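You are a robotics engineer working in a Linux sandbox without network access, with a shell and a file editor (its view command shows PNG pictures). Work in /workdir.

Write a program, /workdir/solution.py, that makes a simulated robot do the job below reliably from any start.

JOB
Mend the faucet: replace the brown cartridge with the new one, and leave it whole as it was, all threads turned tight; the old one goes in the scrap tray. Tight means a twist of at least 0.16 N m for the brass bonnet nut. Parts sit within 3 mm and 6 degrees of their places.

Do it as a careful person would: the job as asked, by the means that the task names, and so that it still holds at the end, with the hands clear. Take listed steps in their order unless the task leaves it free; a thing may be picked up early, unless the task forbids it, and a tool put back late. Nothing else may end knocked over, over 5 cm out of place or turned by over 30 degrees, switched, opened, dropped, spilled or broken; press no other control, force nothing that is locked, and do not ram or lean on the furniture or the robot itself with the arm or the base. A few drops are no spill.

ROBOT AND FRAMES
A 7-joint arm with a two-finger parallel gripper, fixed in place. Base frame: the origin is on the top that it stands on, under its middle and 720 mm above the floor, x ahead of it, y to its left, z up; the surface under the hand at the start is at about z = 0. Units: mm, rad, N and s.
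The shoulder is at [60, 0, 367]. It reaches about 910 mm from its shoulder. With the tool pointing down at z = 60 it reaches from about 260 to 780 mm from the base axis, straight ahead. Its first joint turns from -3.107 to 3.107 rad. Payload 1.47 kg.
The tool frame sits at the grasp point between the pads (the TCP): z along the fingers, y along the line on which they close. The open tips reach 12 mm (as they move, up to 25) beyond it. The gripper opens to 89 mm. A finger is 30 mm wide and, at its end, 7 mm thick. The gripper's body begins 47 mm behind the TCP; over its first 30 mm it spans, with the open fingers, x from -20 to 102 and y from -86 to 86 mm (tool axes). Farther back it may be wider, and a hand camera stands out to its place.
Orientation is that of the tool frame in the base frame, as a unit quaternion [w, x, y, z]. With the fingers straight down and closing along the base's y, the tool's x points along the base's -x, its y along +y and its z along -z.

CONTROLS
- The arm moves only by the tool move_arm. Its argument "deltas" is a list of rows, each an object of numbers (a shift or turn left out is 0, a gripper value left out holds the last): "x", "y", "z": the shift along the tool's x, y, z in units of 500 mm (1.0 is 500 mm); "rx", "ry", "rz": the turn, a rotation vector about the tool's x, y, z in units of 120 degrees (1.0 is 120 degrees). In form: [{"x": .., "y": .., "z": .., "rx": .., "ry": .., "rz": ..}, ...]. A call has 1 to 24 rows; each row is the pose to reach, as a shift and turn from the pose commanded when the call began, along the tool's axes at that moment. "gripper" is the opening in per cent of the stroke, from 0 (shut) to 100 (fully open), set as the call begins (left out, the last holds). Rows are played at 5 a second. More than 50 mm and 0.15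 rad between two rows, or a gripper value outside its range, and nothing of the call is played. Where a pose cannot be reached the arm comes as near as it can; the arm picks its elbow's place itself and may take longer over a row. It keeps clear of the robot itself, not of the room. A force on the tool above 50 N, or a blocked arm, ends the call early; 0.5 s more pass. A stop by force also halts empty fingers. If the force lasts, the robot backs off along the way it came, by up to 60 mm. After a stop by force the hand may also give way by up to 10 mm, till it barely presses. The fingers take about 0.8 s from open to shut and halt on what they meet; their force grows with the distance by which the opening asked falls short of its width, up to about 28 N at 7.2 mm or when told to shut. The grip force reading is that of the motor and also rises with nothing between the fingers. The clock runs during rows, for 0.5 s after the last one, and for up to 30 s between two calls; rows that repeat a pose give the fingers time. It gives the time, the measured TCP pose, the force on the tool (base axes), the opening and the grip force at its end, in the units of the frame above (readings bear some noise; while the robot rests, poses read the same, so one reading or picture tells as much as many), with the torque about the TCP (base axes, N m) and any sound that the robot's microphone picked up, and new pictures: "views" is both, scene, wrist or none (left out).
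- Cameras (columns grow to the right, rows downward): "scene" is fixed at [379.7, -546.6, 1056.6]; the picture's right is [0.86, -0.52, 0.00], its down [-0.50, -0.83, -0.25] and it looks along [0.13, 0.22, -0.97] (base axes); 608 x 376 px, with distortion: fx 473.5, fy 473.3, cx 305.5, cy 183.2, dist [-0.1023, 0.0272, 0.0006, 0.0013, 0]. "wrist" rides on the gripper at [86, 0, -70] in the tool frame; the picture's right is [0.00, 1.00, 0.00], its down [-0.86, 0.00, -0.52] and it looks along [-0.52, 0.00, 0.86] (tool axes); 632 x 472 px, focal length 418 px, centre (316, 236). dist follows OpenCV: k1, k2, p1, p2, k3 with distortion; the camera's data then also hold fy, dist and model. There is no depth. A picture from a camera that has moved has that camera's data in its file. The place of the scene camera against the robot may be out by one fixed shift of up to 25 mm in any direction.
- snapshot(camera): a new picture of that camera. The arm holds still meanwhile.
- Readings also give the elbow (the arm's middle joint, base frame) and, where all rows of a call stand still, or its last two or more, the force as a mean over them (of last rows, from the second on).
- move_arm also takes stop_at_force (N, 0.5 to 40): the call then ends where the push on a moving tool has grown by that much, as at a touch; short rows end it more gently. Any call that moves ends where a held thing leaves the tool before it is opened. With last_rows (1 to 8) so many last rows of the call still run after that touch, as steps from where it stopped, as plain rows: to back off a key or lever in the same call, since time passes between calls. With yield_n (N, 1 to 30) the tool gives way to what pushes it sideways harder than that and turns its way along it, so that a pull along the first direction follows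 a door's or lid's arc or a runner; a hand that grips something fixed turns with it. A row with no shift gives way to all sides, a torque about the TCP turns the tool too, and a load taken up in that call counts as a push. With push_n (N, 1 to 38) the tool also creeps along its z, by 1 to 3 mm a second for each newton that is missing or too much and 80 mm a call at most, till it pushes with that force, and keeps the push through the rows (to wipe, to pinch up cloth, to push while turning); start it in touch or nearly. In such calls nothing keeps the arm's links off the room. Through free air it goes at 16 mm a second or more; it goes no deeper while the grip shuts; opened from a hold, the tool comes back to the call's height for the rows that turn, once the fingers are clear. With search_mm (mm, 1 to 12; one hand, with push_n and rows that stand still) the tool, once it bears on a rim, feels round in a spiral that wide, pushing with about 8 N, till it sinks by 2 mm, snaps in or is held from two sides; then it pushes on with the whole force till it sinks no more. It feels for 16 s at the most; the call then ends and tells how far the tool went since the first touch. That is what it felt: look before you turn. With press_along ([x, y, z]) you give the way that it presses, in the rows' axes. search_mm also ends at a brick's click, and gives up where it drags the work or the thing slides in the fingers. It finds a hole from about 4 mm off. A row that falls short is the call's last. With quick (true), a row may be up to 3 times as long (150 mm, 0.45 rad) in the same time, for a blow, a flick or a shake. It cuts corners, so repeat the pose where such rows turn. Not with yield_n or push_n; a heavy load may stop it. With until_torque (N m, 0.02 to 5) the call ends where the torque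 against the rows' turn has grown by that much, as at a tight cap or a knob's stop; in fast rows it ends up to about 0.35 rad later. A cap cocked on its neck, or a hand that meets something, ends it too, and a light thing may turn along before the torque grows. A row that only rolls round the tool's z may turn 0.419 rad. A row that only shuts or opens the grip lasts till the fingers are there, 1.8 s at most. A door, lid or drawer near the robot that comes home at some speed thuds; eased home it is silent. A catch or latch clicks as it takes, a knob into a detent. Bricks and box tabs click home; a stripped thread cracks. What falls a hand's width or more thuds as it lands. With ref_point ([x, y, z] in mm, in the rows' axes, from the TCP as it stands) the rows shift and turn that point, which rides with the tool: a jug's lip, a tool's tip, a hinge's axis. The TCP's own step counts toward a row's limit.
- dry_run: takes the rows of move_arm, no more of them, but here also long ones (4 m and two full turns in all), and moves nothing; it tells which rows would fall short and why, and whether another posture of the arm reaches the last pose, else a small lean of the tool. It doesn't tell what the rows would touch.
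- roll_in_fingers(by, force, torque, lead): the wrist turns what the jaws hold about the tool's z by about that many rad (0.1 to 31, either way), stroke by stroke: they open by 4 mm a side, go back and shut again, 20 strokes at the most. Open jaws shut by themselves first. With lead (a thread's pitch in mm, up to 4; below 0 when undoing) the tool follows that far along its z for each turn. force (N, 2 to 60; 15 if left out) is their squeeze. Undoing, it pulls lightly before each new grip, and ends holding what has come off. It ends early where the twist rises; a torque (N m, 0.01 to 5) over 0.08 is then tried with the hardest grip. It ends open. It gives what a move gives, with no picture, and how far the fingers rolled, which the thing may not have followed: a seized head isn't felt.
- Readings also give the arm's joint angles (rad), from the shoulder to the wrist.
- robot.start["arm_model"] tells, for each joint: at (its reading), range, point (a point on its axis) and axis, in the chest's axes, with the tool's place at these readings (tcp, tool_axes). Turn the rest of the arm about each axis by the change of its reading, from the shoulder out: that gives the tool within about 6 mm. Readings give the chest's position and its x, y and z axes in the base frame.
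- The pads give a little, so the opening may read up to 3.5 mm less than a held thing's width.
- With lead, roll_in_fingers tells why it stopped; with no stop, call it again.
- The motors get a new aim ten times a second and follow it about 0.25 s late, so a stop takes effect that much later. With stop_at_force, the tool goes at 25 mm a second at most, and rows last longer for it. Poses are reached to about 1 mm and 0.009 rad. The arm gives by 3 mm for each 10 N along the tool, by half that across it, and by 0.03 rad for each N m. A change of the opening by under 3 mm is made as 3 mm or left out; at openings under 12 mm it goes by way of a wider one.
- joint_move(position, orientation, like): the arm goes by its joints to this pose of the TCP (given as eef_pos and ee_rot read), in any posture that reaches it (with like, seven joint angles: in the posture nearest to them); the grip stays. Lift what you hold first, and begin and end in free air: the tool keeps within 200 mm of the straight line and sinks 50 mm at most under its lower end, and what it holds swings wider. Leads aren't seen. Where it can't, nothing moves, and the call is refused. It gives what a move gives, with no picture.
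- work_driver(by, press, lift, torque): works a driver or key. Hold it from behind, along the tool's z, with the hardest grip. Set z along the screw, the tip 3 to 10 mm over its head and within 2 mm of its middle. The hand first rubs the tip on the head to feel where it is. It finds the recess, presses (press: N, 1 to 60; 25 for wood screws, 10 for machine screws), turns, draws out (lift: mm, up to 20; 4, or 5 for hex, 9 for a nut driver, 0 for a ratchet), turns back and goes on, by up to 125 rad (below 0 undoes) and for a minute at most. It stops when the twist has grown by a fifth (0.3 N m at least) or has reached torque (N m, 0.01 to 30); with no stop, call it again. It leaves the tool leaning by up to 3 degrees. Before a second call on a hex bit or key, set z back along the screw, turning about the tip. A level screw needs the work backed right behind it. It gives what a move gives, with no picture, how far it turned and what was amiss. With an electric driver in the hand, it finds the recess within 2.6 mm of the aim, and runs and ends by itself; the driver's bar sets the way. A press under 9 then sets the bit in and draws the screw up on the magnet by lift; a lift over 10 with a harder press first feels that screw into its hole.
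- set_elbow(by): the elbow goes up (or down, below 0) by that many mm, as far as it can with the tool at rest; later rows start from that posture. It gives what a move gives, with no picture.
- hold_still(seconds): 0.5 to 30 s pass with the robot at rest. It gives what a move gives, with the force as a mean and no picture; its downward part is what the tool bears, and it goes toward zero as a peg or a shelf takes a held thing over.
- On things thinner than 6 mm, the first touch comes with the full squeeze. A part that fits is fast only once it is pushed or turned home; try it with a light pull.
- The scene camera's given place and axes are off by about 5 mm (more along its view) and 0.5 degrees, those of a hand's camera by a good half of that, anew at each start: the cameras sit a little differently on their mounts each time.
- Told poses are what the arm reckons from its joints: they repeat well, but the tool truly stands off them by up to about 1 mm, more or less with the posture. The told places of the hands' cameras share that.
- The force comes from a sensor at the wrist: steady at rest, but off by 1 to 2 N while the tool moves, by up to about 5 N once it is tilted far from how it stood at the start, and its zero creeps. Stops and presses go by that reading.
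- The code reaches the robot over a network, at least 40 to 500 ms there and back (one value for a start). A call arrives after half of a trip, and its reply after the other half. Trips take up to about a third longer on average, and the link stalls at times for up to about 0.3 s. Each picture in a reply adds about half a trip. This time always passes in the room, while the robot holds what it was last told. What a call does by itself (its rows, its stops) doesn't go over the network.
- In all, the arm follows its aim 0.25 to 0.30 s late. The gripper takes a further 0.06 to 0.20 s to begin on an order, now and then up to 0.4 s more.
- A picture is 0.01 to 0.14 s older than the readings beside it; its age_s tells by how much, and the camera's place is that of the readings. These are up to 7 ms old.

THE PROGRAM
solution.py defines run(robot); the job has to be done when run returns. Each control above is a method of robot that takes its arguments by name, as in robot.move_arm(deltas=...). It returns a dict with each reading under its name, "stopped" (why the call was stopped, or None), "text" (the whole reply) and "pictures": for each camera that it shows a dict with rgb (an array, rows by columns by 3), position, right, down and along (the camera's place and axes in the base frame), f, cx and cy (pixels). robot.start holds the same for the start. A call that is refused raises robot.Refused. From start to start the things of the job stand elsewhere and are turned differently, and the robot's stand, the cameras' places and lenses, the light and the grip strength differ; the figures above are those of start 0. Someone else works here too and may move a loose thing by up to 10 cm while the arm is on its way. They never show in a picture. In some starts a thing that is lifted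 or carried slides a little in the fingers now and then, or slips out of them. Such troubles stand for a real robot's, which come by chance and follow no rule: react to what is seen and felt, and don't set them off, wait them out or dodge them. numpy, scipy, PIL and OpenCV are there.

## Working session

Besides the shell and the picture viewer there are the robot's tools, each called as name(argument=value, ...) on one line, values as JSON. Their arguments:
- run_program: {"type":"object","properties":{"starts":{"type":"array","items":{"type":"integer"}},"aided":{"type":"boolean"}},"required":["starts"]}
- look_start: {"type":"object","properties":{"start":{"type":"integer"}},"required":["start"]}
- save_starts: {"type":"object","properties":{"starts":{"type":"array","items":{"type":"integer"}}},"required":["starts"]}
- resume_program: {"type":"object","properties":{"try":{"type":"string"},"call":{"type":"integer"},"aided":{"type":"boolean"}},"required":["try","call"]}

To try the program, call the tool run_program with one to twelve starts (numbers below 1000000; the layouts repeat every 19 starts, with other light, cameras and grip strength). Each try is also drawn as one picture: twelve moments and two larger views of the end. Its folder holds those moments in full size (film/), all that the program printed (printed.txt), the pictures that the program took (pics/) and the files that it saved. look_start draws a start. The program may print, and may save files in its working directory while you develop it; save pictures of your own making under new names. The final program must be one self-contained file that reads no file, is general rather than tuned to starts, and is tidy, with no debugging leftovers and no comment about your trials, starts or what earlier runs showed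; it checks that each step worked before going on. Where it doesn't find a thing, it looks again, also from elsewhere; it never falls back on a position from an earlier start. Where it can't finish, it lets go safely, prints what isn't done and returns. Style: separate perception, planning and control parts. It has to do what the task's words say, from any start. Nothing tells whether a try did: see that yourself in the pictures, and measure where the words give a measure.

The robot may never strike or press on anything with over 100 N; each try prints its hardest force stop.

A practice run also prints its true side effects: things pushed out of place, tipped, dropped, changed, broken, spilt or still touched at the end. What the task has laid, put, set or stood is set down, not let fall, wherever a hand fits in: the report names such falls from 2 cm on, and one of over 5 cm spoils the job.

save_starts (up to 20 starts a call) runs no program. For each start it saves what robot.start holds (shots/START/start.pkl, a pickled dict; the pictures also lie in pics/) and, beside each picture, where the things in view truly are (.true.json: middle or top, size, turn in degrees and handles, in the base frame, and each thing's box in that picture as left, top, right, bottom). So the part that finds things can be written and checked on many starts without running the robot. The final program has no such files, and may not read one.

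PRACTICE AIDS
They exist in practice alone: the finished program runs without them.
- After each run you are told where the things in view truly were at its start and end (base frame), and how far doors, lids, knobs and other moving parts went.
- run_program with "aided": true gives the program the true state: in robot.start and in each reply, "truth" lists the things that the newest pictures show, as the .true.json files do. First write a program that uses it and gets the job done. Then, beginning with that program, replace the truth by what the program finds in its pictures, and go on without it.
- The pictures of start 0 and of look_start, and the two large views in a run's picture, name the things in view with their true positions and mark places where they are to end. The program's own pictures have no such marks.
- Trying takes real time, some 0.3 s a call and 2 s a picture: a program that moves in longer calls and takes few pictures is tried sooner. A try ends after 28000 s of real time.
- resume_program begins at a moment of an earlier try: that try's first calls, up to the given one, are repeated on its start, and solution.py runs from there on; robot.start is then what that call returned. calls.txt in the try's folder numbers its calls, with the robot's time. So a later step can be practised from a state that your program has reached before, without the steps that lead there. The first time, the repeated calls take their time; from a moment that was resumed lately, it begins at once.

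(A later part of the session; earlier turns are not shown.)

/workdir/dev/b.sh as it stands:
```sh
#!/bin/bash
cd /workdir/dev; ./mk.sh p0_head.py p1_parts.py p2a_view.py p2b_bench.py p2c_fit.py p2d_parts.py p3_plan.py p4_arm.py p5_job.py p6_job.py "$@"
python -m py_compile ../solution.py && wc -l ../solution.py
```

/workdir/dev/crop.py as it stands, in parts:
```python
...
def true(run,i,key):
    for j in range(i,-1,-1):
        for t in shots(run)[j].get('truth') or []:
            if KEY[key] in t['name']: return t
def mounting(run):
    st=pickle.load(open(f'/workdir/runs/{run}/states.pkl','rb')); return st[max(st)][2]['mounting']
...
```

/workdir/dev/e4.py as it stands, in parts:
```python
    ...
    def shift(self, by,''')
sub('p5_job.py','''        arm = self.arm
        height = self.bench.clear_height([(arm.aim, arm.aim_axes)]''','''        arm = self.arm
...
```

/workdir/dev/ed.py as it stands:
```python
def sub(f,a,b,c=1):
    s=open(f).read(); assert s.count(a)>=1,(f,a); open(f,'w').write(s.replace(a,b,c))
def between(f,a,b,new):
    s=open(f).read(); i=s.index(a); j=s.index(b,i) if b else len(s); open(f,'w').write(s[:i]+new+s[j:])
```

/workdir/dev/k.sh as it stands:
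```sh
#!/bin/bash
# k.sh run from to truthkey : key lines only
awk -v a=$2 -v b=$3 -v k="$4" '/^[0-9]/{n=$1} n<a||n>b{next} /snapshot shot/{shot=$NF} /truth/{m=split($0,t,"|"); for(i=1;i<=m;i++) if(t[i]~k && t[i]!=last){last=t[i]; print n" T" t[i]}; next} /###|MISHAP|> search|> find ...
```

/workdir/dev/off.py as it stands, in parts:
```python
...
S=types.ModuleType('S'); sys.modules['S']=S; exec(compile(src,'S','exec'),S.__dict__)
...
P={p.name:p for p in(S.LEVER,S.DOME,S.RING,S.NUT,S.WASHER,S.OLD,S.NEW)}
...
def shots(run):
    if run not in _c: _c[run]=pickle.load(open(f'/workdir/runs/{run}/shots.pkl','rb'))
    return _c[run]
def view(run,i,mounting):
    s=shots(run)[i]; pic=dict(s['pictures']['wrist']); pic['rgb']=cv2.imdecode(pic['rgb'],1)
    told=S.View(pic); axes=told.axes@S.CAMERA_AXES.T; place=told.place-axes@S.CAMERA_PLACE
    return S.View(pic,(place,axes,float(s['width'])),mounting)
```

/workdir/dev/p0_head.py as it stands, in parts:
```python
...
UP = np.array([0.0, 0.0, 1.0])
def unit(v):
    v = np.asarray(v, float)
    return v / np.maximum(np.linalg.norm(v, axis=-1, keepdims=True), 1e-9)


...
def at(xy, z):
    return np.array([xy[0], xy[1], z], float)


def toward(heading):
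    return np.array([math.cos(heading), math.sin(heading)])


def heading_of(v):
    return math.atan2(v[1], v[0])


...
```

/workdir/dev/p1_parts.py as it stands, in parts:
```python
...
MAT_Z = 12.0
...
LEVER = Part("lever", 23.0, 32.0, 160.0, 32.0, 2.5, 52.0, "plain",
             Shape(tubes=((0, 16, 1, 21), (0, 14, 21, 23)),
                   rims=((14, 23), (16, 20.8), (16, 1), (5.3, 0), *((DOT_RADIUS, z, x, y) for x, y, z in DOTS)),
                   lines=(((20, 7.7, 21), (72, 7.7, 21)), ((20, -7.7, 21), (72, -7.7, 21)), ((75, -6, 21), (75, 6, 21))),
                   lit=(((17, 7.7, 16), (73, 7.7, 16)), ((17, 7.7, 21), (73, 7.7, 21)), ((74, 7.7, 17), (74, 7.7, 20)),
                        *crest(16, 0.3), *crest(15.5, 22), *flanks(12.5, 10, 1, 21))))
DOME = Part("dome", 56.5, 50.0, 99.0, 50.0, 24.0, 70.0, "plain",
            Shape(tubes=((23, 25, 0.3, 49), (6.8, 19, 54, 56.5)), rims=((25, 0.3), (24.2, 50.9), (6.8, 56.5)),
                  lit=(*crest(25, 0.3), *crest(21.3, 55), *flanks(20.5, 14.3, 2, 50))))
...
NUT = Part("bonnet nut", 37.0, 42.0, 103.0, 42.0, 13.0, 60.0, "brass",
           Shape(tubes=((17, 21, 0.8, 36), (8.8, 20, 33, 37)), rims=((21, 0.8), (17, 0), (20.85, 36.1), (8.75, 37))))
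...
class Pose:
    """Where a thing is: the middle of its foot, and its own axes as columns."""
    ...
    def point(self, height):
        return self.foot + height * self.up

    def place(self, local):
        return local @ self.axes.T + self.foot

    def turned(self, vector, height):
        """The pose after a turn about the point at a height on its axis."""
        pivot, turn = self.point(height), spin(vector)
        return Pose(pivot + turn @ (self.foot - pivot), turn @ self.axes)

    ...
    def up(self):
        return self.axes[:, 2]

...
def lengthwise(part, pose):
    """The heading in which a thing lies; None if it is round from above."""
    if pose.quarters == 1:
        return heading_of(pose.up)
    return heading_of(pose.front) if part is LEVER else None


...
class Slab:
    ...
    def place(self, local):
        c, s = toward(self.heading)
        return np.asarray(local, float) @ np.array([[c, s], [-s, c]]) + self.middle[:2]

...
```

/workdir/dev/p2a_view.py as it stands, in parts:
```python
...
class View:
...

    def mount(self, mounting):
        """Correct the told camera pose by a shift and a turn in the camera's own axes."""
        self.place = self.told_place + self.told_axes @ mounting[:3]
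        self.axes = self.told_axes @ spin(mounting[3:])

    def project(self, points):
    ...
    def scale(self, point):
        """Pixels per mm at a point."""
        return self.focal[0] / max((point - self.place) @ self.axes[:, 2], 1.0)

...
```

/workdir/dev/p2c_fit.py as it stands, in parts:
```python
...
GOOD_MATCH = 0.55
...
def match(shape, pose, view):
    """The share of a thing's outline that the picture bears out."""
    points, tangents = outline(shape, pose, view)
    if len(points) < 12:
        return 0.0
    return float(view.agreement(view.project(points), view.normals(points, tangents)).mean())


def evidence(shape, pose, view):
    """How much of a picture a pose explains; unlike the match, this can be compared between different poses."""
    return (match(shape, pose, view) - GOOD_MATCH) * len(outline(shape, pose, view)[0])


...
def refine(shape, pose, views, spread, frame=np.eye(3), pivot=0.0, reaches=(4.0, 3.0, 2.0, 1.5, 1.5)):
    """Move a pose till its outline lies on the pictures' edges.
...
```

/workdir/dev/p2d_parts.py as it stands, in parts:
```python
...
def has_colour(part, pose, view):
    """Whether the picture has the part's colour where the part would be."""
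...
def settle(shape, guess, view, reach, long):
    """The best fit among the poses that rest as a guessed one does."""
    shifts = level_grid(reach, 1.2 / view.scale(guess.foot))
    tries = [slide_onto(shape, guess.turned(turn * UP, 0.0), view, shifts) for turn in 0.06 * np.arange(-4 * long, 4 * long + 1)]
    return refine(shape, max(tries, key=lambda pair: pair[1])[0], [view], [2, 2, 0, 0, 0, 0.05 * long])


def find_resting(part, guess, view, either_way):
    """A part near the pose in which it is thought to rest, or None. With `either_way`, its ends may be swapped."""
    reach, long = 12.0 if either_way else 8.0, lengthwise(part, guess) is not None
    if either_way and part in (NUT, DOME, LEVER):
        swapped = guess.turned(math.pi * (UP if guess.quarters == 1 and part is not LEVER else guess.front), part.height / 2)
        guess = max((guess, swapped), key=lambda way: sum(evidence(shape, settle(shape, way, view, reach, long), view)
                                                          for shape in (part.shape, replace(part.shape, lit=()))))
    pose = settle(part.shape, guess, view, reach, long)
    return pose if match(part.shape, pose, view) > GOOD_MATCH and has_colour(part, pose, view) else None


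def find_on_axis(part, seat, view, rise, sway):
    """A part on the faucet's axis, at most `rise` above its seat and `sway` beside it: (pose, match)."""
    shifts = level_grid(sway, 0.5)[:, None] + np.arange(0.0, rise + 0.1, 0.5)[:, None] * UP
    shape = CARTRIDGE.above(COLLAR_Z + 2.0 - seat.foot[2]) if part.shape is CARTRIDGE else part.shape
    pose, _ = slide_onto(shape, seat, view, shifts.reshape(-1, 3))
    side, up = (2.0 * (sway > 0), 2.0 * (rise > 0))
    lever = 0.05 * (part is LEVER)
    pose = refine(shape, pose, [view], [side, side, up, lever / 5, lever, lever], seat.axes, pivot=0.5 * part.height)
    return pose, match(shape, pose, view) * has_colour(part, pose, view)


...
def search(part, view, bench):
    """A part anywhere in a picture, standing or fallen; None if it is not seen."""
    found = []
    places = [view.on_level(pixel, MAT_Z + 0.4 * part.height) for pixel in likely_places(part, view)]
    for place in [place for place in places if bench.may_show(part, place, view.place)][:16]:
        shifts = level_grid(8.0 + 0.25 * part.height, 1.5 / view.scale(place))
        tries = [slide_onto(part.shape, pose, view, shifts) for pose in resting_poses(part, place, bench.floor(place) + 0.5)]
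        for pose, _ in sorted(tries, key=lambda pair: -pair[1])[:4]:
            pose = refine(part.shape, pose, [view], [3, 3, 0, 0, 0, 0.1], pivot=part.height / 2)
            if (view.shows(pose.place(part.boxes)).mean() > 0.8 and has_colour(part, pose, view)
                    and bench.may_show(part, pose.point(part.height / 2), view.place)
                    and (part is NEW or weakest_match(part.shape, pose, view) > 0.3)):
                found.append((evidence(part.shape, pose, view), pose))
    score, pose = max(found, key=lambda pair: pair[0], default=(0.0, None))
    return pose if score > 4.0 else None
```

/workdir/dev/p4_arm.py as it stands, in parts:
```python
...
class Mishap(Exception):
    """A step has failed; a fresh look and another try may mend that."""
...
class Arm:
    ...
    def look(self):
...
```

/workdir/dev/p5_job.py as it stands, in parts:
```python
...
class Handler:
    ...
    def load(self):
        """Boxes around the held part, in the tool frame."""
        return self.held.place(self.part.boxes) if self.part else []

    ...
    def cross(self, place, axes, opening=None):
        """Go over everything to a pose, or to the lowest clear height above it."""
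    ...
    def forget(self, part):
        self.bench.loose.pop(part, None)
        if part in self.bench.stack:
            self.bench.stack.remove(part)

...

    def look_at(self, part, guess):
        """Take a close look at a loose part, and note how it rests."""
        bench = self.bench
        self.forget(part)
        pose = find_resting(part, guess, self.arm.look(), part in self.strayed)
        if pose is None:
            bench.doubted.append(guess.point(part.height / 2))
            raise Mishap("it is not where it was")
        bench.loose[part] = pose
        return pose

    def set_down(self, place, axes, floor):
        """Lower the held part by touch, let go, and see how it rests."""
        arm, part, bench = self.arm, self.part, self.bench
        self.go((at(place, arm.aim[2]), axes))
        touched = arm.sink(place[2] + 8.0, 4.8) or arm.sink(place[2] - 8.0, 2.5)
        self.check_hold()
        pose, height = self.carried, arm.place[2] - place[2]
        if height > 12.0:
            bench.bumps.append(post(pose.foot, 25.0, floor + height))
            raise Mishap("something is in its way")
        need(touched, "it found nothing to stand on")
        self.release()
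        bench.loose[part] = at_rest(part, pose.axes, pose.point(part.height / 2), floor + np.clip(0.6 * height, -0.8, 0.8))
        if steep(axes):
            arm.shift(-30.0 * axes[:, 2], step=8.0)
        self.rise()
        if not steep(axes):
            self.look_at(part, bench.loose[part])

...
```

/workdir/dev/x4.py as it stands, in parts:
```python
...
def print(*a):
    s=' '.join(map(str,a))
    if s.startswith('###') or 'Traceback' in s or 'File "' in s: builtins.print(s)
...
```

View /workdir/runs/031_start6/film.png

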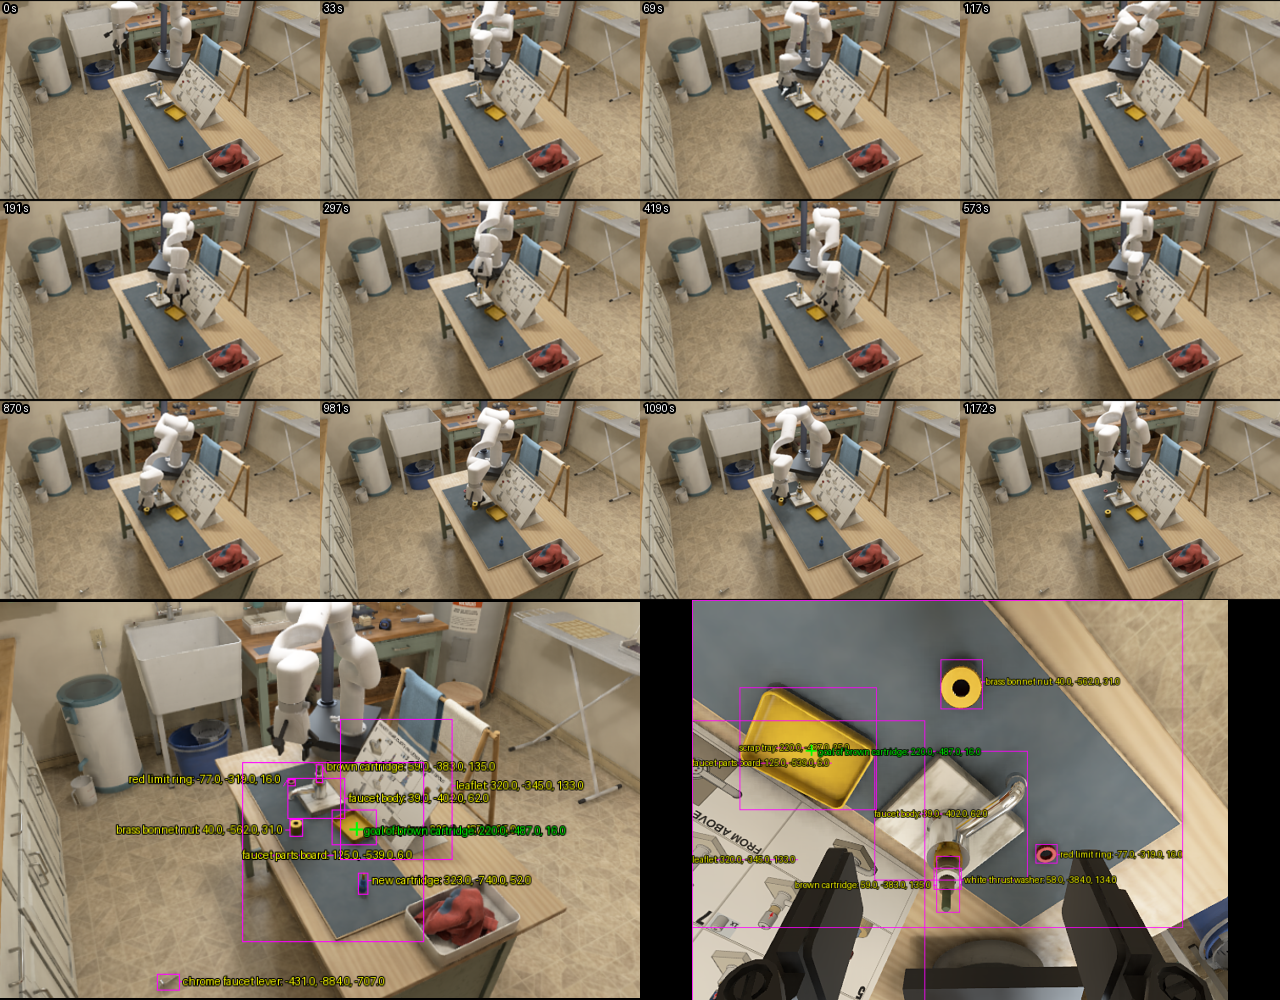

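```bash
cd /workdir/dev && ./k.sh 031_start6 113 330 lever 170 | grep -v "= None" | head -60; echo; grep -n "###" ../runs/031_start9/log.txt | cut -c1-120
```

```text
113 T lever [-431, -884, -707] y65.0 t90 
113 s45 > search(lever) = Pose([312 -502 28.5 ] h-124.2 up[-47 32 0. ])
113 s45 > choose_grip = Grip([303 -496 60] [-2 0. ] False)
115 s46 > rest = Pose([302 -503 28.5 ] h-120.4 up[-49 29 0. ])
115 s46 > choose_grip = Grip([292 -497 60] [-2.1 0. ] False)
117 s47 > rest = Pose([301 -504 28.5 ] h-120.7 up[-49 29 0. ])
120 s47 !!! MISHAP ('the jaws shut to 0 mm, not on it',)
129 s50 > search(lever) = Pose([221 -411 28.5 ] h-129.1 up[-44 36 0. ])
129 s50 > choose_grip = Grip([212 -404 60] [-2 0. ] False)
131 s51 !!! MISHAP ('it is not where it was',)
139 s54 > search(lever) = Pose([316 -506 16.5 ] h-130.1 up[-43.8 36 0. ])
139 s54 > choose_grip = Grip([307 -498 48] [-2 0. ] False)
141 s55 > rest = Pose([313.3 -507 16.5 ] h-126.7 up[-45 34 0. ])
143 s55 !!! MISHAP ('the fingers met something on their way down',)
146 s55 > choose_grip = Grip([304 -500 48] [-2 0. ] False)
148 s56 > rest = Pose([312 -506 16.5 ] h-130.2 up[-43.8 36 0. ])
150 s56 !!! MISHAP ('the fingers met something on their way down',)
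153 s56 > choose_grip = Grip([303 -498 48] [-2 0. ] False)
155 s57 > rest = Pose([313 -509. 16.5 ] h-134.4 up[-40 40 0. ])
157 s57 !!! MISHAP ('the fingers met something on their way down',)
160 s57 > choose_grip = Grip([305 -500 48] [-2 0. ] False)
162 s58 > rest = Pose([313 -507 16.5 ] h-126.6 up[-46 34 0. ])
164 s58 !!! MISHAP ('the fingers met something on their way down',)
167 s58 > choose_grip = Grip([303 -500 48] [-2 0. ] False)
169 s59 > rest = Pose([313 -507 16.5 ] h-126.6 up[-45 34 0. ])
171 s59 !!! MISHAP ('the fingers met something on their way down',)
171 s59 !!! MISHAP ('no try worked',)
171 s59 ### FAILED
178 s61 178 dome/lay_aside.take_off.draw_out move3 t478.5 p[61.7, -384.9, 148] F[0.4, -0.1, -0.3] w50.0 q7 0.654 Z[-0.3, 0.1]  E655 ['heard: pop']
180 s62 > choose_spot = ([-54 -276 58], [-1 -0. ])
182 s63 > choose_spot = ([-54 -276 58], [-1 -0. ])
188 s64 > rest = Pose([-54 -276 11] h-112.7 up[-0 0 57])
188 s64 > choose_grip = Grip([-54 -276 58] [-1 0. ] True)
189 s65 > rest = Pose([-54 -276 11] h-112.7 up[-0 0 57])
196 s66 196 dome/release move3 {'gripper': 78.83} t509.1 p[-118.7, -361.1, 199.3] F[0.3, -0.3, 0.1] w69.8 q7 2.403 q56 [-1.431, 0.778] Z[41.7, 9.3]  E662 ['heard: thud']
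197 s66 197 / move6 t510.9 p[-118.7, -361.1, 199.3] F[0.5, -0.3, 0.1] w69.8 q7 2.403 q56 [-1.431, 0.778] Z[41.7, 9.3]  E662 ['heard: thud']
198 s66 198 / move8 t513.2 p[-118.9, -360.6, 229.4] F[0.6, 0, -0.1] w69.8 q7 0 Z[-0.2, 0.1]  E663 ['heard: thud']
199 s67 ### DROP dome from 200 -> [([-800, -784, -695], 90)]
201 s68 > search(dome) = Pose([48 -467 37.5 ] h142.5 up[34 45 0. ])
201 s68 > choose_grip = Grip([65 -445 65] [-0 0. ] False)
203 s69 !!! MISHAP ('it is not where it was',)
216 s74 > search(dome) = Pose([169 -394 63.5 ] h-42.9 up[-38 -42. 0. ])
216 s74 > choose_grip = Grip([149 -414 91] [-0 0. ] False)
219 s75 !!! MISHAP ('it is not where it was',)
224 s76 > search(dome) = Pose([147 -434 63.5 ] h137.1 up[39 41 0. ])
224 s76 > choose_grip = Grip([166 -413 91] [-0 0. ] False)
226 s77 > rest = Pose([135 -443 63.5 ] h137.4 up[38 42 0. ])
226 s77 > choose_grip = Grip([154.3 -423 91] [-0 0. ] False)
228 s78 !!! MISHAP ('it is not where it was',)
241 s83 > search(dome) = Pose([181 -387 63.5 ] h-43.5 up[-39 -41 0. ])
241 s83 > choose_grip = Grip([162 -407 91] [-0 0. ] False)
243 s84 !!! MISHAP ('it is not where it was',)
248 s85 > search(dome) = Pose([149 -433 63.5 ] h137.3 up[38 42 0. ])
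248 s85 > choose_grip = Grip([168 -412 91] [-0 0. ] False)
250 s86 !!! MISHAP ('it is not where it was',)
268 s93 > search(dome) = Pose([-14 -371 37.5 ] h47.2 up[42 -38 0. ])
268 s93 > choose_grip = Grip([-3 -387 51] [2 -0] False)
270 s94 !!! MISHAP ('it is not where it was',)
275 s95 > search(dome) = Pose([81.3 -462.3 37.5] h-132.7 up[-42 38 0. ])
275 s95 > choose_grip = Grip([63 -452 51] [-0 -0] False)

92:### DROP lever from 158 -> [([156.0, -247.0, 25.0], 90)]
136:### GOT [0]
145:### DROP lever from 184 -> [([263.0, -383.0, 24.0], 180)]
224:### GOT [0]
233:### DROP lever from 175 -> [([161.0, -466.0, 12.0], 0)]
263:### GOT [0]
271:### DROP lever from 150 -> [([44.0, -416.0, 19.0], 170)]
580:### FAILED
630:### DROP dome from 205 -> [([184.0, -294.0, 37.0], 90)]
672:### GOT [0]
680:### DROP dome from 140 -> [([157.0, -306.0, 40.0], 0)]
701:### GOT [0]
709:### DROP dome from 166 -> [([157.0, -300.0, 37.0], 90)]
758:### GOT [0]
863:### DROP bonnet nut from 119 -> [([251.0, -268.0, 33.0], 90)]
932:### GOT [0]
940:### DROP bonnet nut from 131 -> [([275.0, -316.0, 33.0], 90)]
1020:### GOT [0]
1028:### DROP bonnet nut from 177 -> [([245.0, -259.0, 33.0], 90)]
1098:### GOT [0]
```

```bash
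cd /workdir/dev && cat sh.py crop.py; python sh.py 031_start6 45 46 50 51
```

```text
import sys,pickle,cv2,numpy as np
S=pickle.load(open(f'/workdir/runs/{sys.argv[1]}/shots.pkl','rb'))
ims=[cv2.imdecode(S[int(i)]['pictures']['wrist']['rgb'],1)[...,::-1] for i in sys.argv[2:]]
if len(ims)%2: ims.append(0*ims[0])
cv2.imwrite('/tmp/m.png',np.vstack([np.hstack(ims[i:i+2]) for i in range(0,len(ims),2)]))
"""crop.py key run:shot ... -> /tmp/m.png crops about the true place"""
from off import *
KEY={'lever':'lever','dome':'dome','ring':'ring','nut':'nut','washer':'washer','old':'brown','new':'new c'}
def true(run,i,key):
    for j in range(i,-1,-1):
        for t in shots(run)[j].get('truth') or []:
            if KEY[key] in t['name']: return t
def mounting(run):
    st=pickle.load(open(f'/workdir/runs/{run}/states.pkl','rb')); return st[max(st)][2]['mounting']
def crop(run,i,key,size=70,out=300,draw=None):
    v=view(run,i,mounting(run)); c=np.array(true(run,i,key)['centre'],float); px=v.project(c); h=size*v.scale(c)
    M=np.array([[out/(2*h),0,out/2-px[0]*out/(2*h)],[0,out/(2*h),out/2-px[1]*out/(2*h)]])
    im=cv2.warpAffine(v.rgb[...,::-1].astype(np.uint8),M,(out,out),flags=cv2.INTER_CUBIC)
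    if draw:
        for q in v.project(S.outline(draw[0],draw[1],v,3.0)[0]): cv2.circle(im,tuple(int(x) for x in M@[*q,1]),1,(0,255,0),-1)
    cv2.putText(im,f'{run[:3]}_{run[9:]}:{i}',(3,12),0,0.4,(0,0,255)); return im
def sheet(ims,n=4):
    ims=ims+[0*ims[0]]*(-len(ims)%n); cv2.imwrite('/tmp/m.png',np.vstack([np.hstack(ims[i:i+n]) for i in range(0,len(ims),n)]))
if __name__=='__main__':
    sheet([crop(a.split(':')[1],int(a.split(':')[2]),a.split(':')[0]) for a in sys.argv[1:]])
```

```bash
cd /workdir/dev && python sh.py 031_start6 45 46 68 74 && ./k.sh 031_start9 108 230 lever 170 | head -50; cat off.py
```

```text
109 T lever [257, -369, 25] y87.0 t91 
110 s32 > choose_spot = ([250 -424 47], [-0.3 0. ])
116 s32 > choose_grip = Grip([261 -400.4 39] [2 0. ] True)
119 T lever [221, -395, 24] y-118.0 t0 
119 s33 > rest = None
119 s33 !!! MISHAP ('it is not where it was',)
125 s34 > search(lever) = Pose([246 -408 12.5 ] h151.6 up[0. 0. 57.3])
125 s34 > choose_grip = Grip([246 -408 39] [2 0. ] True)
127 s35 > rest = Pose([246 -408 12.5 ] h151.6 up[0. 0. 57.3])
133 T lever [221, -394, 116] y-118.0 t0 
133 s37 ### GOT [0]
140 T lever [161, -466, 12] y117.0 t0 
140 s38 ### DROP lever from 175 -> [([161, -466, 12], 0)]
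143 s39 > search(lever) = None
147 s41 > search(lever) = Pose([134 -479 0.5 ] h25.9 up[0. 0. 57.3])
147 s41 > choose_grip = Grip([134 -479 27] [0 0. ] True)
150 s42 > rest = Pose([135 -479 0.5 ] h26.2 up[0. 0. 57.3])
154 T lever [162, -466, 12] y116.0 t0 
156 T lever [162, -466, 117] y116.0 t0 
156 s44 ### GOT [0]
162 T lever [44, -416, 19] y114.0 t170 
162 s45 ### DROP lever from 150 -> [([44, -416, 19], 170)]
165 s46 > search(lever) = None
170 s48 > search(lever) = None
173 s49 > search(lever) = None
177 s50 > search(lever) = None
180 s51 > search(lever) = Pose([67 -403 23.5 ] h-153.4 up[0. -0. -57.3])
180 s51 > choose_grip = Grip([71 -409 36.7 ] [-1 -0.3 ] False)
182 s52 > rest = None
182 s52 !!! MISHAP ('it is not where it was',)
186 s53 > search(lever) = Pose([68 -403 23.5 ] h-153.8 up[0. -0. -57.3])
186 s53 > choose_grip = Grip([72 -410 36.7 ] [-1 -0.3 ] False)
188 s54 > rest = None
188 s54 !!! MISHAP ('it is not where it was',)
193 s55 > search(lever) = None
197 s57 > search(lever) = None
200 s58 > search(lever) = None
202 s59 > search(lever) = None
205 s60 > search(lever) = None
208 s61 > search(lever) = None
212 s62 > search(lever) = None
215 s63 > search(lever) = None
217 s64 > search(lever) = None
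219 s65 > search(lever) = None
221 s66 > search(lever) = None
223 s67 > search(lever) = None
225 s68 > search(lever) = None
225 s68 !!! MISHAP ('it is not to be seen',)
229 s69 > search(lever) = None
"""offline helpers: S = module of the built solution without spy"""
import subprocess,pickle,cv2,numpy as np,math,types,sys
src=''.join(open(f'/workdir/dev/{f}.py').read() for f in 'p0_head p1_parts p2a_view p2b_bench p2c_fit p2d_parts p3_plan p4_arm p5_job p6_job'.split())
S=types.ModuleType('S'); sys.modules['S']=S; exec(compile(src,'S','exec'),S.__dict__)
np.set_printoptions(precision=2,suppress=True,linewidth=200)
P={p.name:p for p in(S.LEVER,S.DOME,S.RING,S.NUT,S.WASHER,S.OLD,S.NEW)}
def bench(run,call):
    d=pickle.load(open(f'/workdir/runs/{run}/states.pkl','rb'))[call][2]
    b=S.Bench(*(S.Slab(**d['slabs'][k]) for k in('mat','plate','tray'))); b.stack=[P[n] for n in d['stack']]; b.loose={P[n]:S.Pose(**v) for n,v in d['loose'].items()}
    b.axis_on_plate,b.stem_on_plate,b.facing=d['axis_on_plate'],S.Pose(**d['stem']),d['facing']; return b,d
_c={}
def shots(run):
    if run not in _c: _c[run]=pickle.load(open(f'/workdir/runs/{run}/shots.pkl','rb'))
    return _c[run]
def view(run,i,mounting):
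    s=shots(run)[i]; pic=dict(s['pictures']['wrist']); pic['rgb']=cv2.imdecode(pic['rgb'],1)
    told=S.View(pic); axes=told.axes@S.CAMERA_AXES.T; place=told.place-axes@S.CAMERA_PLACE
    return S.View(pic,(place,axes,float(s['width'])),mounting)
```

View /tmp/m.png

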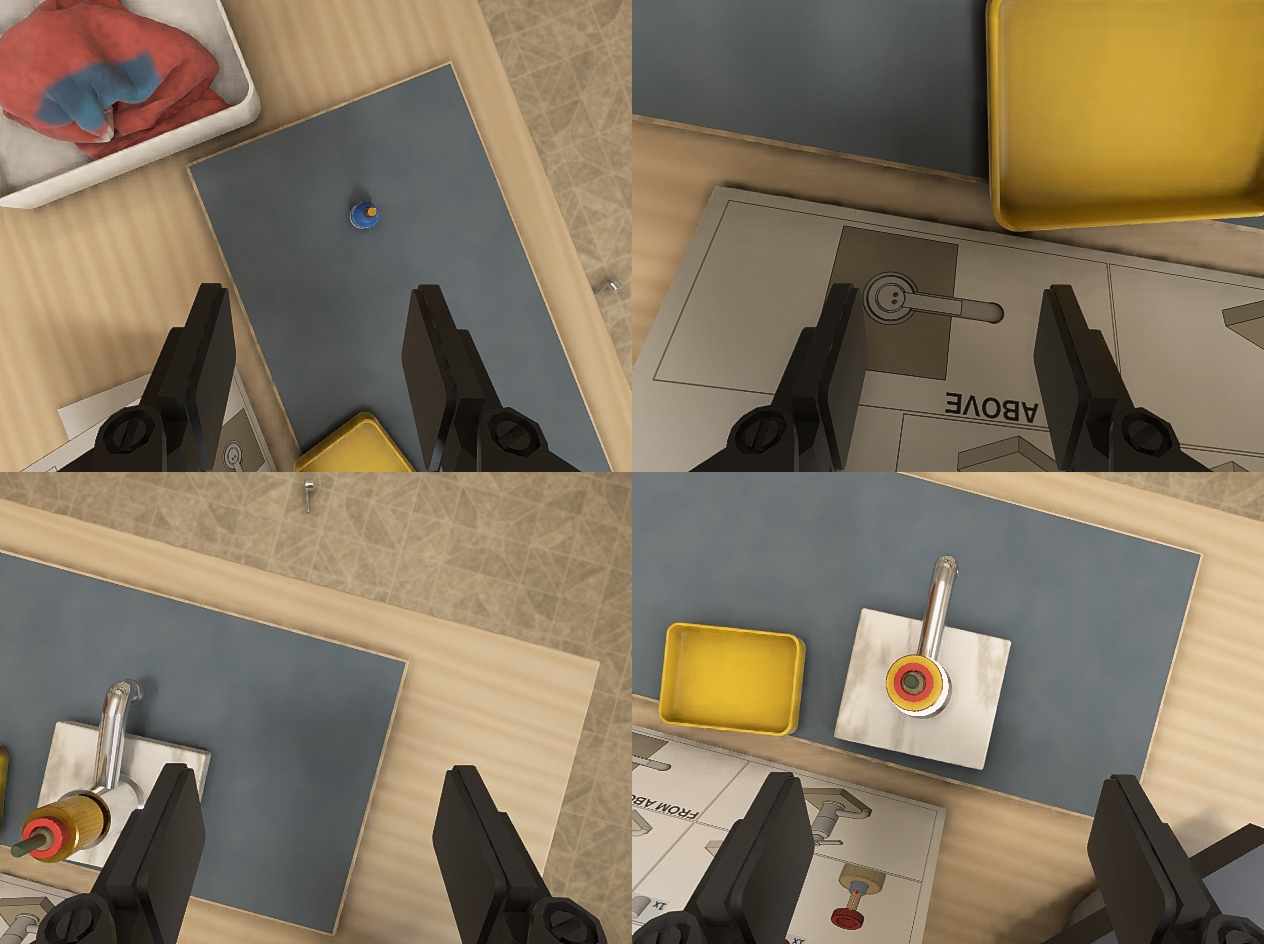

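```bash
cd /workdir/dev && cat t44.py; cat ed.py; python crop.py lever:031_start9:51 lever:031_start9:52 lever:031_start9:53 lever:031_start9:54; grep -n "find_resting" ../runs/031_start9/log.txt | grep None | cut -c1-200
```

```text
from crop import *
import multiprocessing as mp,glob,re
N2K={'lever':'lever','dome':'dome','limit ring':'ring','bonnet nut':'nut','washer':'washer','old cartridge':'old','new cartridge':'new'}
def job(a):
    run,i,name,call=a; part=P[name]; st=pickle.load(open(f'/workdir/runs/{run}/states.pkl','rb')); b,d=bench(run,max(c for c in st if c<=call))
    b.stack=[p for p in b.stack if p is not part]; b.loose.pop(part,None); v=view(run,i,mounting(run)); t=true(run,i,N2K[name]); c=np.array(t['centre'],float)
    vis=bool(v.shows(c)) and c[2]>-5 and b.may_show(part,c,v.place)
    p=S.search(part,v,b)
    if p is None: return (name,'miss' if vis else 'none',run,i,t['tilt'])
    mid=p.point(part.height/2)+(29.5*p.front if part is S.LEVER else 0)
    ok=S.apart(mid,c)<12 and p.quarters==round(t['tilt']/90)
    return (name,'hit' if ok else 'false',run,i,t['tilt'],p.quarters,round(S.evidence(part.shape,p,v),1),round(S.apart(mid,c)))
if __name__=='__main__':
    J=[]
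    for run in sys.argv[1:]:
        cnt={}
        for i,s in enumerate(shots(run)):
            if s['tag'].endswith('locate.overviews'):
                n=s['tag'].split('/')[0]; cnt[n]=cnt.get(n,0)+1
                if cnt[n]<=22: J.append((run,i,n,s['call']))
    R=mp.Pool(mp.cpu_count()).map(job,J,1); pickle.dump(R,open('/tmp/R.pkl','wb'))
    for n in N2K:
        r=[x for x in R if x[0]==n]
        print(n,'none',sum(x[1]=='none' for x in r),'hits',sorted(x[6] for x in r if x[1]=='hit'))
        print('   miss',[f'{x[2][:3]}_{x[2][9:]}:{x[3]}/{x[4]}' for x in r if x[1]=='miss']); print('   false',[f'{x[2][:3]}_{x[2][9:]}:{x[3]}/{x[4]}q{x[5]} e{x[6]} d{x[7]}' for x in r if x[1]=='false'])
def sub(f,a,b,c=1):
    s=open(f).read(); assert s.count(a)>=1,(f,a); open(f,'w').write(s.replace(a,b,c))
def between(f,a,b,new):
    s=open(f).read(); i=s.index(a); j=s.index(b,i) if b else len(s); open(f,'w').write(s[:i]+new+s[j:])
200:     > find_resting(lever, Pose([ 261.57 -400.4    11.86] h156.4 up[ 0.    0.01 57.31]), True) = None [1.8s]
307:     > find_resting(lever, Pose([  67.78 -403.09   23.5 ] h-153.4 up[  0.   -0.  -57.3]), True) = None [1.7s]
319:     > find_resting(lever, Pose([  68.79 -403.74   23.5 ] h-153.8 up[  0.   -0.  -57.3]), True) = None [1.9s]
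416:     > find_resting(lever, Pose([  72.06 -406.11   23.5 ] h-156.0 up[  0.   -0.  -57.3]), True) = None [2.2s]
447:     > find_resting(lever, Pose([  71.94 -406.23   23.5 ] h-156.0 up[  0.   -0.  -57.3]), True) = None [1.9s]
545:     > find_resting(lever, Pose([  71.76 -405.78   23.5 ] h-155.8 up[  0.   -0.  -57.3]), True) = None [2.1s]
577:     > find_resting(lever, Pose([  69.99 -404.64   35.5 ] h-155.7 up[  0.   -0.  -57.3]), True) = None [2.3s]
```

View /tmp/m.png

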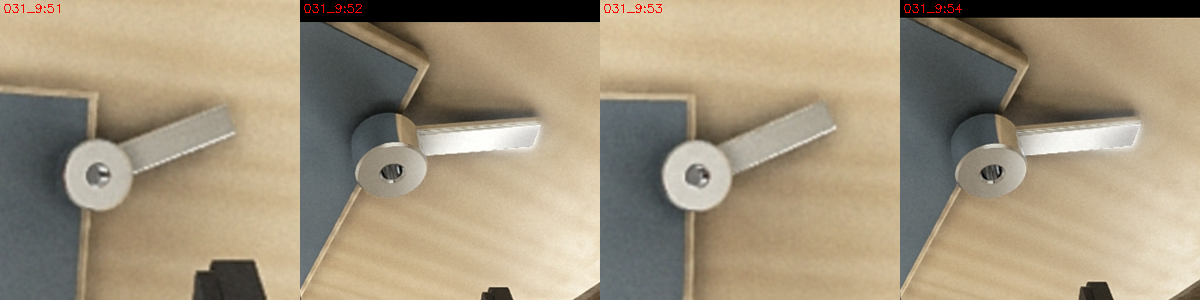

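```bash
cd /workdir/dev && mkdir -p old3 && cp p*.py old3/ && cat > /tmp/e.py <<'EOF'
from ed import *
between('p2d_parts.py','def find_resting','def find_on_axis','''def prop_up(part, level, view, long):
    """The best fit among the poses that are a little tilted, as when a part rests on an edge."""
    tries = [settle(part.shape, level.turned(at(0.17 * toward(turn), 0.0), part.height / 2), view, 8.0, long)
             for turn in heading_of(level.axes[:, 1 + (level.quarters == 1)]) + np.arange(4) * math.pi / 2]
    tries = [refine(part.shape, pose, [view], [3, 3, 4, 0.05, 0.05, 0.05], pivot=part.height / 2) for pose in tries]
    return max(tries, key=lambda pose: match(part.shape, pose, view))


def find_resting(part, guess, view, strayed):
    """A part near the pose in which it is thought to rest, or None. One that has strayed may be turned over or tilted."""
    reach, long = 12.0 if strayed else 8.0, lengthwise(part, guess) is not None
    if strayed and part in (NUT, DOME, LEVER):
        swapped = guess.turned(math.pi * (UP if guess.quarters == 1 and part is not LEVER else guess.front), part.height / 2)
        guess = max((guess, swapped), key=lambda way: sum(evidence(shape, settle(shape, way, view, reach, long), view)
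                                                          for shape in (part.shape, replace(part.shape, lit=()))))
    pose = settle(part.shape, guess, view, reach, long)
    if strayed and match(part.shape, pose, view) < GOOD_MATCH:
        pose = prop_up(part, pose, view, long)
    return pose if match(part.shape, pose, view) > GOOD_MATCH and has_colour(part, pose, view) else None


''')
EOF
PYTHONPATH=. python /tmp/e.py; cat > t50.py <<'EOF'
from crop import *
import re,time
N2K={'lever':'lever','dome':'dome','limit ring':'ring','bonnet nut':'nut','washer':'washer','old cartridge':'old','new cartridge':'new'}
ims=[]
for run in sys.argv[1:]:
    shot=None
    for l in open(f'/workdir/runs/{run}/log.txt'):
        m=re.search(r'snapshot shot (\d+)',l)
        if m: shot=int(m[1])
        m=re.search(r'> find_resting\(([a-z ]+), Pose\(\[([^\]]*)\] h(\S+) up\[([^\]]*)\]\), True\) = None',l)
        if m:
            part=P[m[1]]; foot=np.array(m[2].split(),float); h=math.radians(float(m[3])); up=S.unit(np.array(m[4].split(),float)); f=S.at(S.toward(h),0)
            if part is S.LEVER and abs(up[2])<.5: f=S.unit(f-S.LEVER_SAG*S.UP)
            f=S.unit(f-up*(f@up)); g=S.Pose(foot,np.column_stack([f,np.cross(up,f),up])); v=view(run,shot,mounting(run)); t=true(run,shot,N2K[m[1]])
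            t0=time.time(); p=S.find_resting(part,g,v,True)
            if p is None: print(run,shot,m[1],'None',t['centre'],t['tilt'],'guess',foot); continue
            mid=p.point(part.height/2)+(29.5*p.front if part is S.LEVER else 0)
            print(run,shot,m[1],mid,round(57.3*p.tilt),round(S.match(part.shape,p,v),2),'true',t['centre'],t['tilt'],round(time.time()-t0,1))
EOF
python t50.py 031_start9 031_start6 031_start3 030_start16
```

```text
031_start9 33 lever [ 219.37 -393.82   25.18] 179 0.64 true [221.0, -395.0, 24.0] 0 2.5
031_start9 52 lever [  42.75 -413.21   16.69] 171 0.58 true [44.0, -416.0, 19.0] 170 2.6
031_start9 54 lever [  42.79 -412.87   16.5 ] 171 0.57 true [44.0, -416.0, 19.0] 170 3.0
031_start9 74 lever None [44.0, -416.0, 19.0] 170 guess [  72.06 -406.11   23.5 ]
031_start9 80 lever [  42.55 -411.99   15.5 ] 171 0.57 true [44.0, -416.0, 19.0] 170 2.5
031_start9 100 lever None [44.0, -416.0, 19.0] 170 guess [  71.76 -405.78   23.5 ]
031_start9 106 lever [  43.27 -413.5    17.46] 170 0.55 true [44.0, -416.0, 19.0] 170 3.1
031_start6 51 lever [ 187.77 -439.67   27.51] 79 0.56 true [-431.0, -884.0, -707.0] 90 1.9
031_start6 69 dome None [-863.0, -1015.0, -695.0] 90 guess [  48.75 -467.65   37.5 ]
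031_start6 75 dome None [-863.0, -1015.0, -695.0] 90 guess [ 169.12 -394.16   63.5 ]
031_start6 78 dome None [-863.0, -1015.0, -695.0] 90 guess [ 135.16 -443.82   63.5 ]
031_start6 84 dome [ 144.02 -416.72   65.48] 96 0.67 true [-863.0, -1015.0, -695.0] 90 2.3
031_start6 86 dome [ 150.83 -419.06   63.65] 90 0.62 true [-863.0, -1015.0, -695.0] 90 2.2
031_start6 94 dome None [-863.0, -1015.0, -695.0] 90 guess [ -14.53 -371.32   37.5 ]
031_start6 96 dome None [-863.0, -1015.0, -695.0] 90 guess [  81.3 -462.3   37.5]
031_start6 98 dome None [-863.0, -1015.0, -695.0] 90 guess [ -15.12 -371.38   37.5 ]
031_start6 127 bonnet nut None [-14.0, -573.0, 33.0] 90 guess [  27.29 -569.15   33.8 ]
030_start16 73 lever [ -92.97 -327.78   24.  ] 170 0.68 true [-93.0, -326.0, 24.0] 0 3.0
```

```bash
cd /workdir/dev && cp old3/p2d_parts.py . && ls ../runs | tr '\n' ' ' && (time python t44.py 031_start3 031_start6 031_start9) 2>&1 | cut -c1-700; cp /tmp/R.pkl /tmp/R0.pkl
```

```text
002_start0 003_start0 004_start0 005_start0 006_start0 007_start0 008_start0 009_start0 010_start0 011_start0 012_start3 013_start1 013_start18 013_start3 013_start5 014_start0 015_start0 016_start0 017_start2 017_start3 017_start4 018_start5 018_start6 018_start7 018_start8 019_start10 019_start11 019_start12 019_start9 020_start12 021_start13 021_start14 021_start15 021_start16 022_start16 023_start0 024_start16 025_start16 026_start16 027_start1 027_start17 027_start18 027_start2 028_start0 028_start5 029_start0 030_start1 030_start16 030_start17 030_start18 031_start3 031_start6 031_start9 lever none 30 hits [6.0, 11.1, 16.3, 16.5, 17.6, 18.0, 20.0, 20.6, 20.9, 21.0, 21.1, 23.8, 33.3]
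   miss ['031_3:31/90', '031_3:33/90', '031_3:60/90', '031_9:39/0', '031_9:46/170', '031_9:49/170', '031_9:50/170', '031_9:57/170', '031_9:58/170', '031_9:60/170', '031_9:61/170', '031_9:62/170']
   false []
dome none 11 hits [5.2, 11.1, 14.2, 17.5, 21.6, 32.8]
   miss []
   false ['031_6:68/90q1 e6.4 d1090', '031_6:74/90q1 e7.7 d1177', '031_6:76/90q1 e7.1 d1192', '031_6:83/90q1 e4.7 d1192', '031_6:85/90q1 e6.5 d1195', '031_6:93/90q1 e7.6 d1070', '031_6:95/90q1 e4.7 d1086', '031_6:97/90q1 e4.9 d1069']
limit ring none 0 hits []
   miss []
   false []
bonnet nut none 0 hits [19.6, 19.9, 20.4, 22.6, 22.9, 24.1, 25.3, 25.4, 45.0, 45.2]
   miss []
   false []
washer none 0 hits []
   miss []
   false []
old cartridge none 0 hits []
   miss []
   false []
new cartridge none 0 hits []
   miss []
   false []

real	3m45.413s
user	7m25.053s
sys	0m1.056s
```

```bash
cd /workdir/dev && diff p2d_parts.py old3/p2d_parts.py && cat > /tmp/e.py <<'EOF'
from ed import *
sub('p2a_view.py','''    def mount(self, mounting):''','''    def without_rims(self, slabs):
        """The same view with the upper and lower edges of some known slabs wiped out."""
        view, keep = copy.copy(self), np.ones(self.rgb.shape[:2], np.float32)
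        for slab, z in ((slab, z) for slab in slabs for z in (MAT_Z + 2.0, slab.top)):
            corners = [at(slab.place(signs * (slab.half - 1.5)), z) for signs in np.array([[1, 1], [1, -1], [-1, -1], [-1, 1]])]
            pixels = self.project(np.array(corners)).round().astype(np.int32)
            cv2.polylines(keep, [pixels], True, 0.0, int(np.clip(7.0 * self.scale(at(slab.middle, z)), 3, 25)))
        view.grain = self.grain * keep[..., None]
        return view

    def mount(self, mounting):''')
sub('p2d_parts.py','''def find_on_axis(''','''def find_propped(part, guess, view):
    """A part near a level pose that is in fact a little tilted, as when it rests on an edge; or None."""
    shape, long = replace(part.shape, lit=()), lengthwise(part, guess)
    tilted = [guess.turned(at(0.17 * toward((long or 0.0) + turn), 0.0), part.height / 2) for turn in np.arange(4) * math.pi / 2]
    fits = [refine(shape, settle(shape, pose, view, 12.0, long is not None), [view], [3, 3, 4, 0.05, 0.05, 0.05],
                   pivot=part.height / 2) for pose in tilted]
    pose = max(fits, key=lambda fit: match(shape, fit, view))
    return pose if match(shape, pose, view) > 0.5 and has_colour(part, pose, view) else None


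def find_on_axis(''')
sub('p2d_parts.py','''    found = []
    places =''','''    view, found = view.without_rims([bench.plate, bench.tray]), []
    places =''')
between('p5_job.py','    def look_at','    def set_down','''    def look_at(self, part, guess):
        """Take a close look at a loose part, and note how it rests."""
        bench, view = self.bench, self.arm.look()
        self.forget(part)
        pose = find_resting(part, guess, view, part in self.strayed)
        if pose is None:
            self.strayed.add(part)
            pose = search(part, view, bench) or find_propped(part, guess, view)
        if pose is None:
            bench.doubted.append(guess.point(part.height / 2))
            raise Mishap("it is not where it was")
        bench.loose[part] = pose
        return pose

''')
EOF
PYTHONPATH=. python /tmp/e.py; cat > t50.py <<'EOF'
from crop import *
import re,time,multiprocessing as mp
N2K={'lever':'lever','dome':'dome','limit ring':'ring','bonnet nut':'nut','washer':'washer','old cartridge':'old','new cartridge':'new'}
def job(a):
    run,shot,m=a; part=P[m[1]]; foot=np.array(m[2].split(),float); h=math.radians(float(m[3])); up=S.unit(np.array(m[4].split(),float)); f=S.at(S.toward(h),0)
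    if part is S.LEVER and abs(up[2])<.5: f=S.unit(f-S.LEVER_SAG*S.UP)
    f=S.unit(f-up*(f@up)); g=S.Pose(foot,np.column_stack([f,np.cross(up,f),up])); v=view(run,shot,mounting(run)); t=true(run,shot,N2K[m[1]])
    st=pickle.load(open(f'/workdir/runs/{run}/states.pkl','rb')); b,d=bench(run,max(c for c in st if c<=shots(run)[shot]['call'])); b.stack=[p for p in b.stack if p is not part]; b.loose.pop(part,None)
    t0=time.time(); p=S.search(part,v,b); how='search'
    if p is None: p=S.find_propped(part,g,v); how='propped'
    if p is None: return f"{run} {shot} {m[1]} None true {t['centre']} {t['tilt']} guess {foot}"
    mid=p.point(part.height/2)+(29.5*p.front if part is S.LEVER else 0)
    return f"{run} {shot} {m[1]} {how} {mid} {round(57.3*p.tilt)} m{S.match(part.shape,p,v):.2f} true {t['centre']} {t['tilt']} {time.time()-t0:.0f}s"
J=[]
for run in sys.argv[1:]:
    for l in open(f'/workdir/runs/{run}/log.txt'):
        m=re.search(r'snapshot shot (\d+)',l)
        if m: shot=int(m[1])
        m=re.search(r'> find_resting\(([a-z ]+), Pose\(\[([^\]]*)\] h(\S+) up\[([^\]]*)\]\)(, True|, False)?\) = None',l)
        if m: J.append((run,shot,[m[0],m[1],m[2],m[3],m[4]]))
print('\n'.join(mp.Pool(2).map(job,J,1)))
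EOF
python t50.py 031_start9 031_start6 031_start3 030_start16 027_start1 027_start17 027_start18 027_start2
```

```text
031_start9 33 lever search [ 219.98 -395.03   24.  ] 0 m0.61 true [221.0, -395.0, 24.0] 0 40s
031_start9 52 lever propped [  42.84 -413.3    16.89] 171 m0.58 true [44.0, -416.0, 19.0] 170 41s
031_start9 54 lever propped [  42.79 -412.87   16.5 ] 171 m0.57 true [44.0, -416.0, 19.0] 170 39s
031_start9 74 lever propped [  41.26 -411.03   13.52] 171 m0.54 true [44.0, -416.0, 19.0] 170 37s
031_start9 80 lever propped [  43.62 -416.36   18.72] 170 m0.53 true [44.0, -416.0, 19.0] 170 42s
031_start9 100 lever propped [  41.24 -411.     13.36] 171 m0.54 true [44.0, -416.0, 19.0] 170 50s
031_start9 106 lever propped [  43.29 -413.54   17.51] 170 m0.55 true [44.0, -416.0, 19.0] 170 45s
031_start6 51 lever None true [-431.0, -884.0, -707.0] 90 guess [ 221.34 -411.98   28.5 ]
031_start6 69 dome propped [  73.44 -444.61   36.59] 98 m0.29 true [-863.0, -1015.0, -695.0] 90 5s
031_start6 75 dome propped [ 143.71 -405.75   64.53] 101 m0.16 true [-863.0, -1015.0, -695.0] 90 9s
031_start6 78 dome None true [-863.0, -1015.0, -695.0] 90 guess [ 135.16 -443.82   63.5 ]
031_start6 84 dome None true [-863.0, -1015.0, -695.0] 90 guess [ 181.88 -387.46   63.5 ]
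031_start6 86 dome None true [-863.0, -1015.0, -695.0] 90 guess [ 149.25 -433.14   63.5 ]
031_start6 94 dome None true [-863.0, -1015.0, -695.0] 90 guess [ -14.53 -371.32   37.5 ]
031_start6 96 dome None true [-863.0, -1015.0, -695.0] 90 guess [  81.3 -462.3   37.5]
031_start6 98 dome None true [-863.0, -1015.0, -695.0] 90 guess [ -15.12 -371.38   37.5 ]
031_start6 127 bonnet nut search [ -12.8 -573.2   33.5] 90 m0.91 true [-14.0, -573.0, 33.0] 90 9s
030_start16 73 lever search [ -93.72 -325.63   24.  ] 0 m0.80 true [-93.0, -326.0, 24.0] 0 30s
027_start1 93 bonnet nut search [ 452.11 -251.92   31.  ] 0 m0.91 true [453.0, -251.0, 31.0] 0 2s
027_start1 177 lever propped [ 444.22 -388.83   22.42] 89 m0.34 true [438.0, -380.0, 25.0] 90 40s
027_start18 62 washer search [215.77 479.98  15.  ] 0 m0.92 true [214.0, 479.0, 15.0] 0 0s
027_start18 88 dome search [220.57 341.95  40.75] 0 m0.66 true [220.0, 341.0, 40.0] 0 16s
027_start18 95 lever propped [250.8  188.84  47.4 ] 85 m0.23 true [1144.0, 113.0, -707.0] 90 21s
```

```bash
cd /workdir/dev && python t44.py 031_start3 031_start6 031_start9 2>&1 | cut -c1-700 | head -12
```

```text
lever none 30 hits [6.0, 11.1, 16.3, 16.5, 17.6, 18.0, 20.0, 20.6, 20.9, 21.0, 21.1, 23.8, 33.3]
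   miss ['031_3:31/90', '031_3:33/90', '031_3:60/90', '031_9:39/0', '031_9:46/170', '031_9:49/170', '031_9:50/170', '031_9:57/170', '031_9:58/170', '031_9:60/170', '031_9:61/170', '031_9:62/170']
   false []
dome none 19 hits [5.2, 11.1, 14.2, 17.5, 21.6, 32.8]
   miss []
   false []
limit ring none 0 hits []
   miss []
   false []
bonnet nut none 0 hits [19.6, 19.9, 20.4, 22.6, 22.9, 23.8, 25.3, 25.4, 45.0, 45.2]
   miss []
   false []
```

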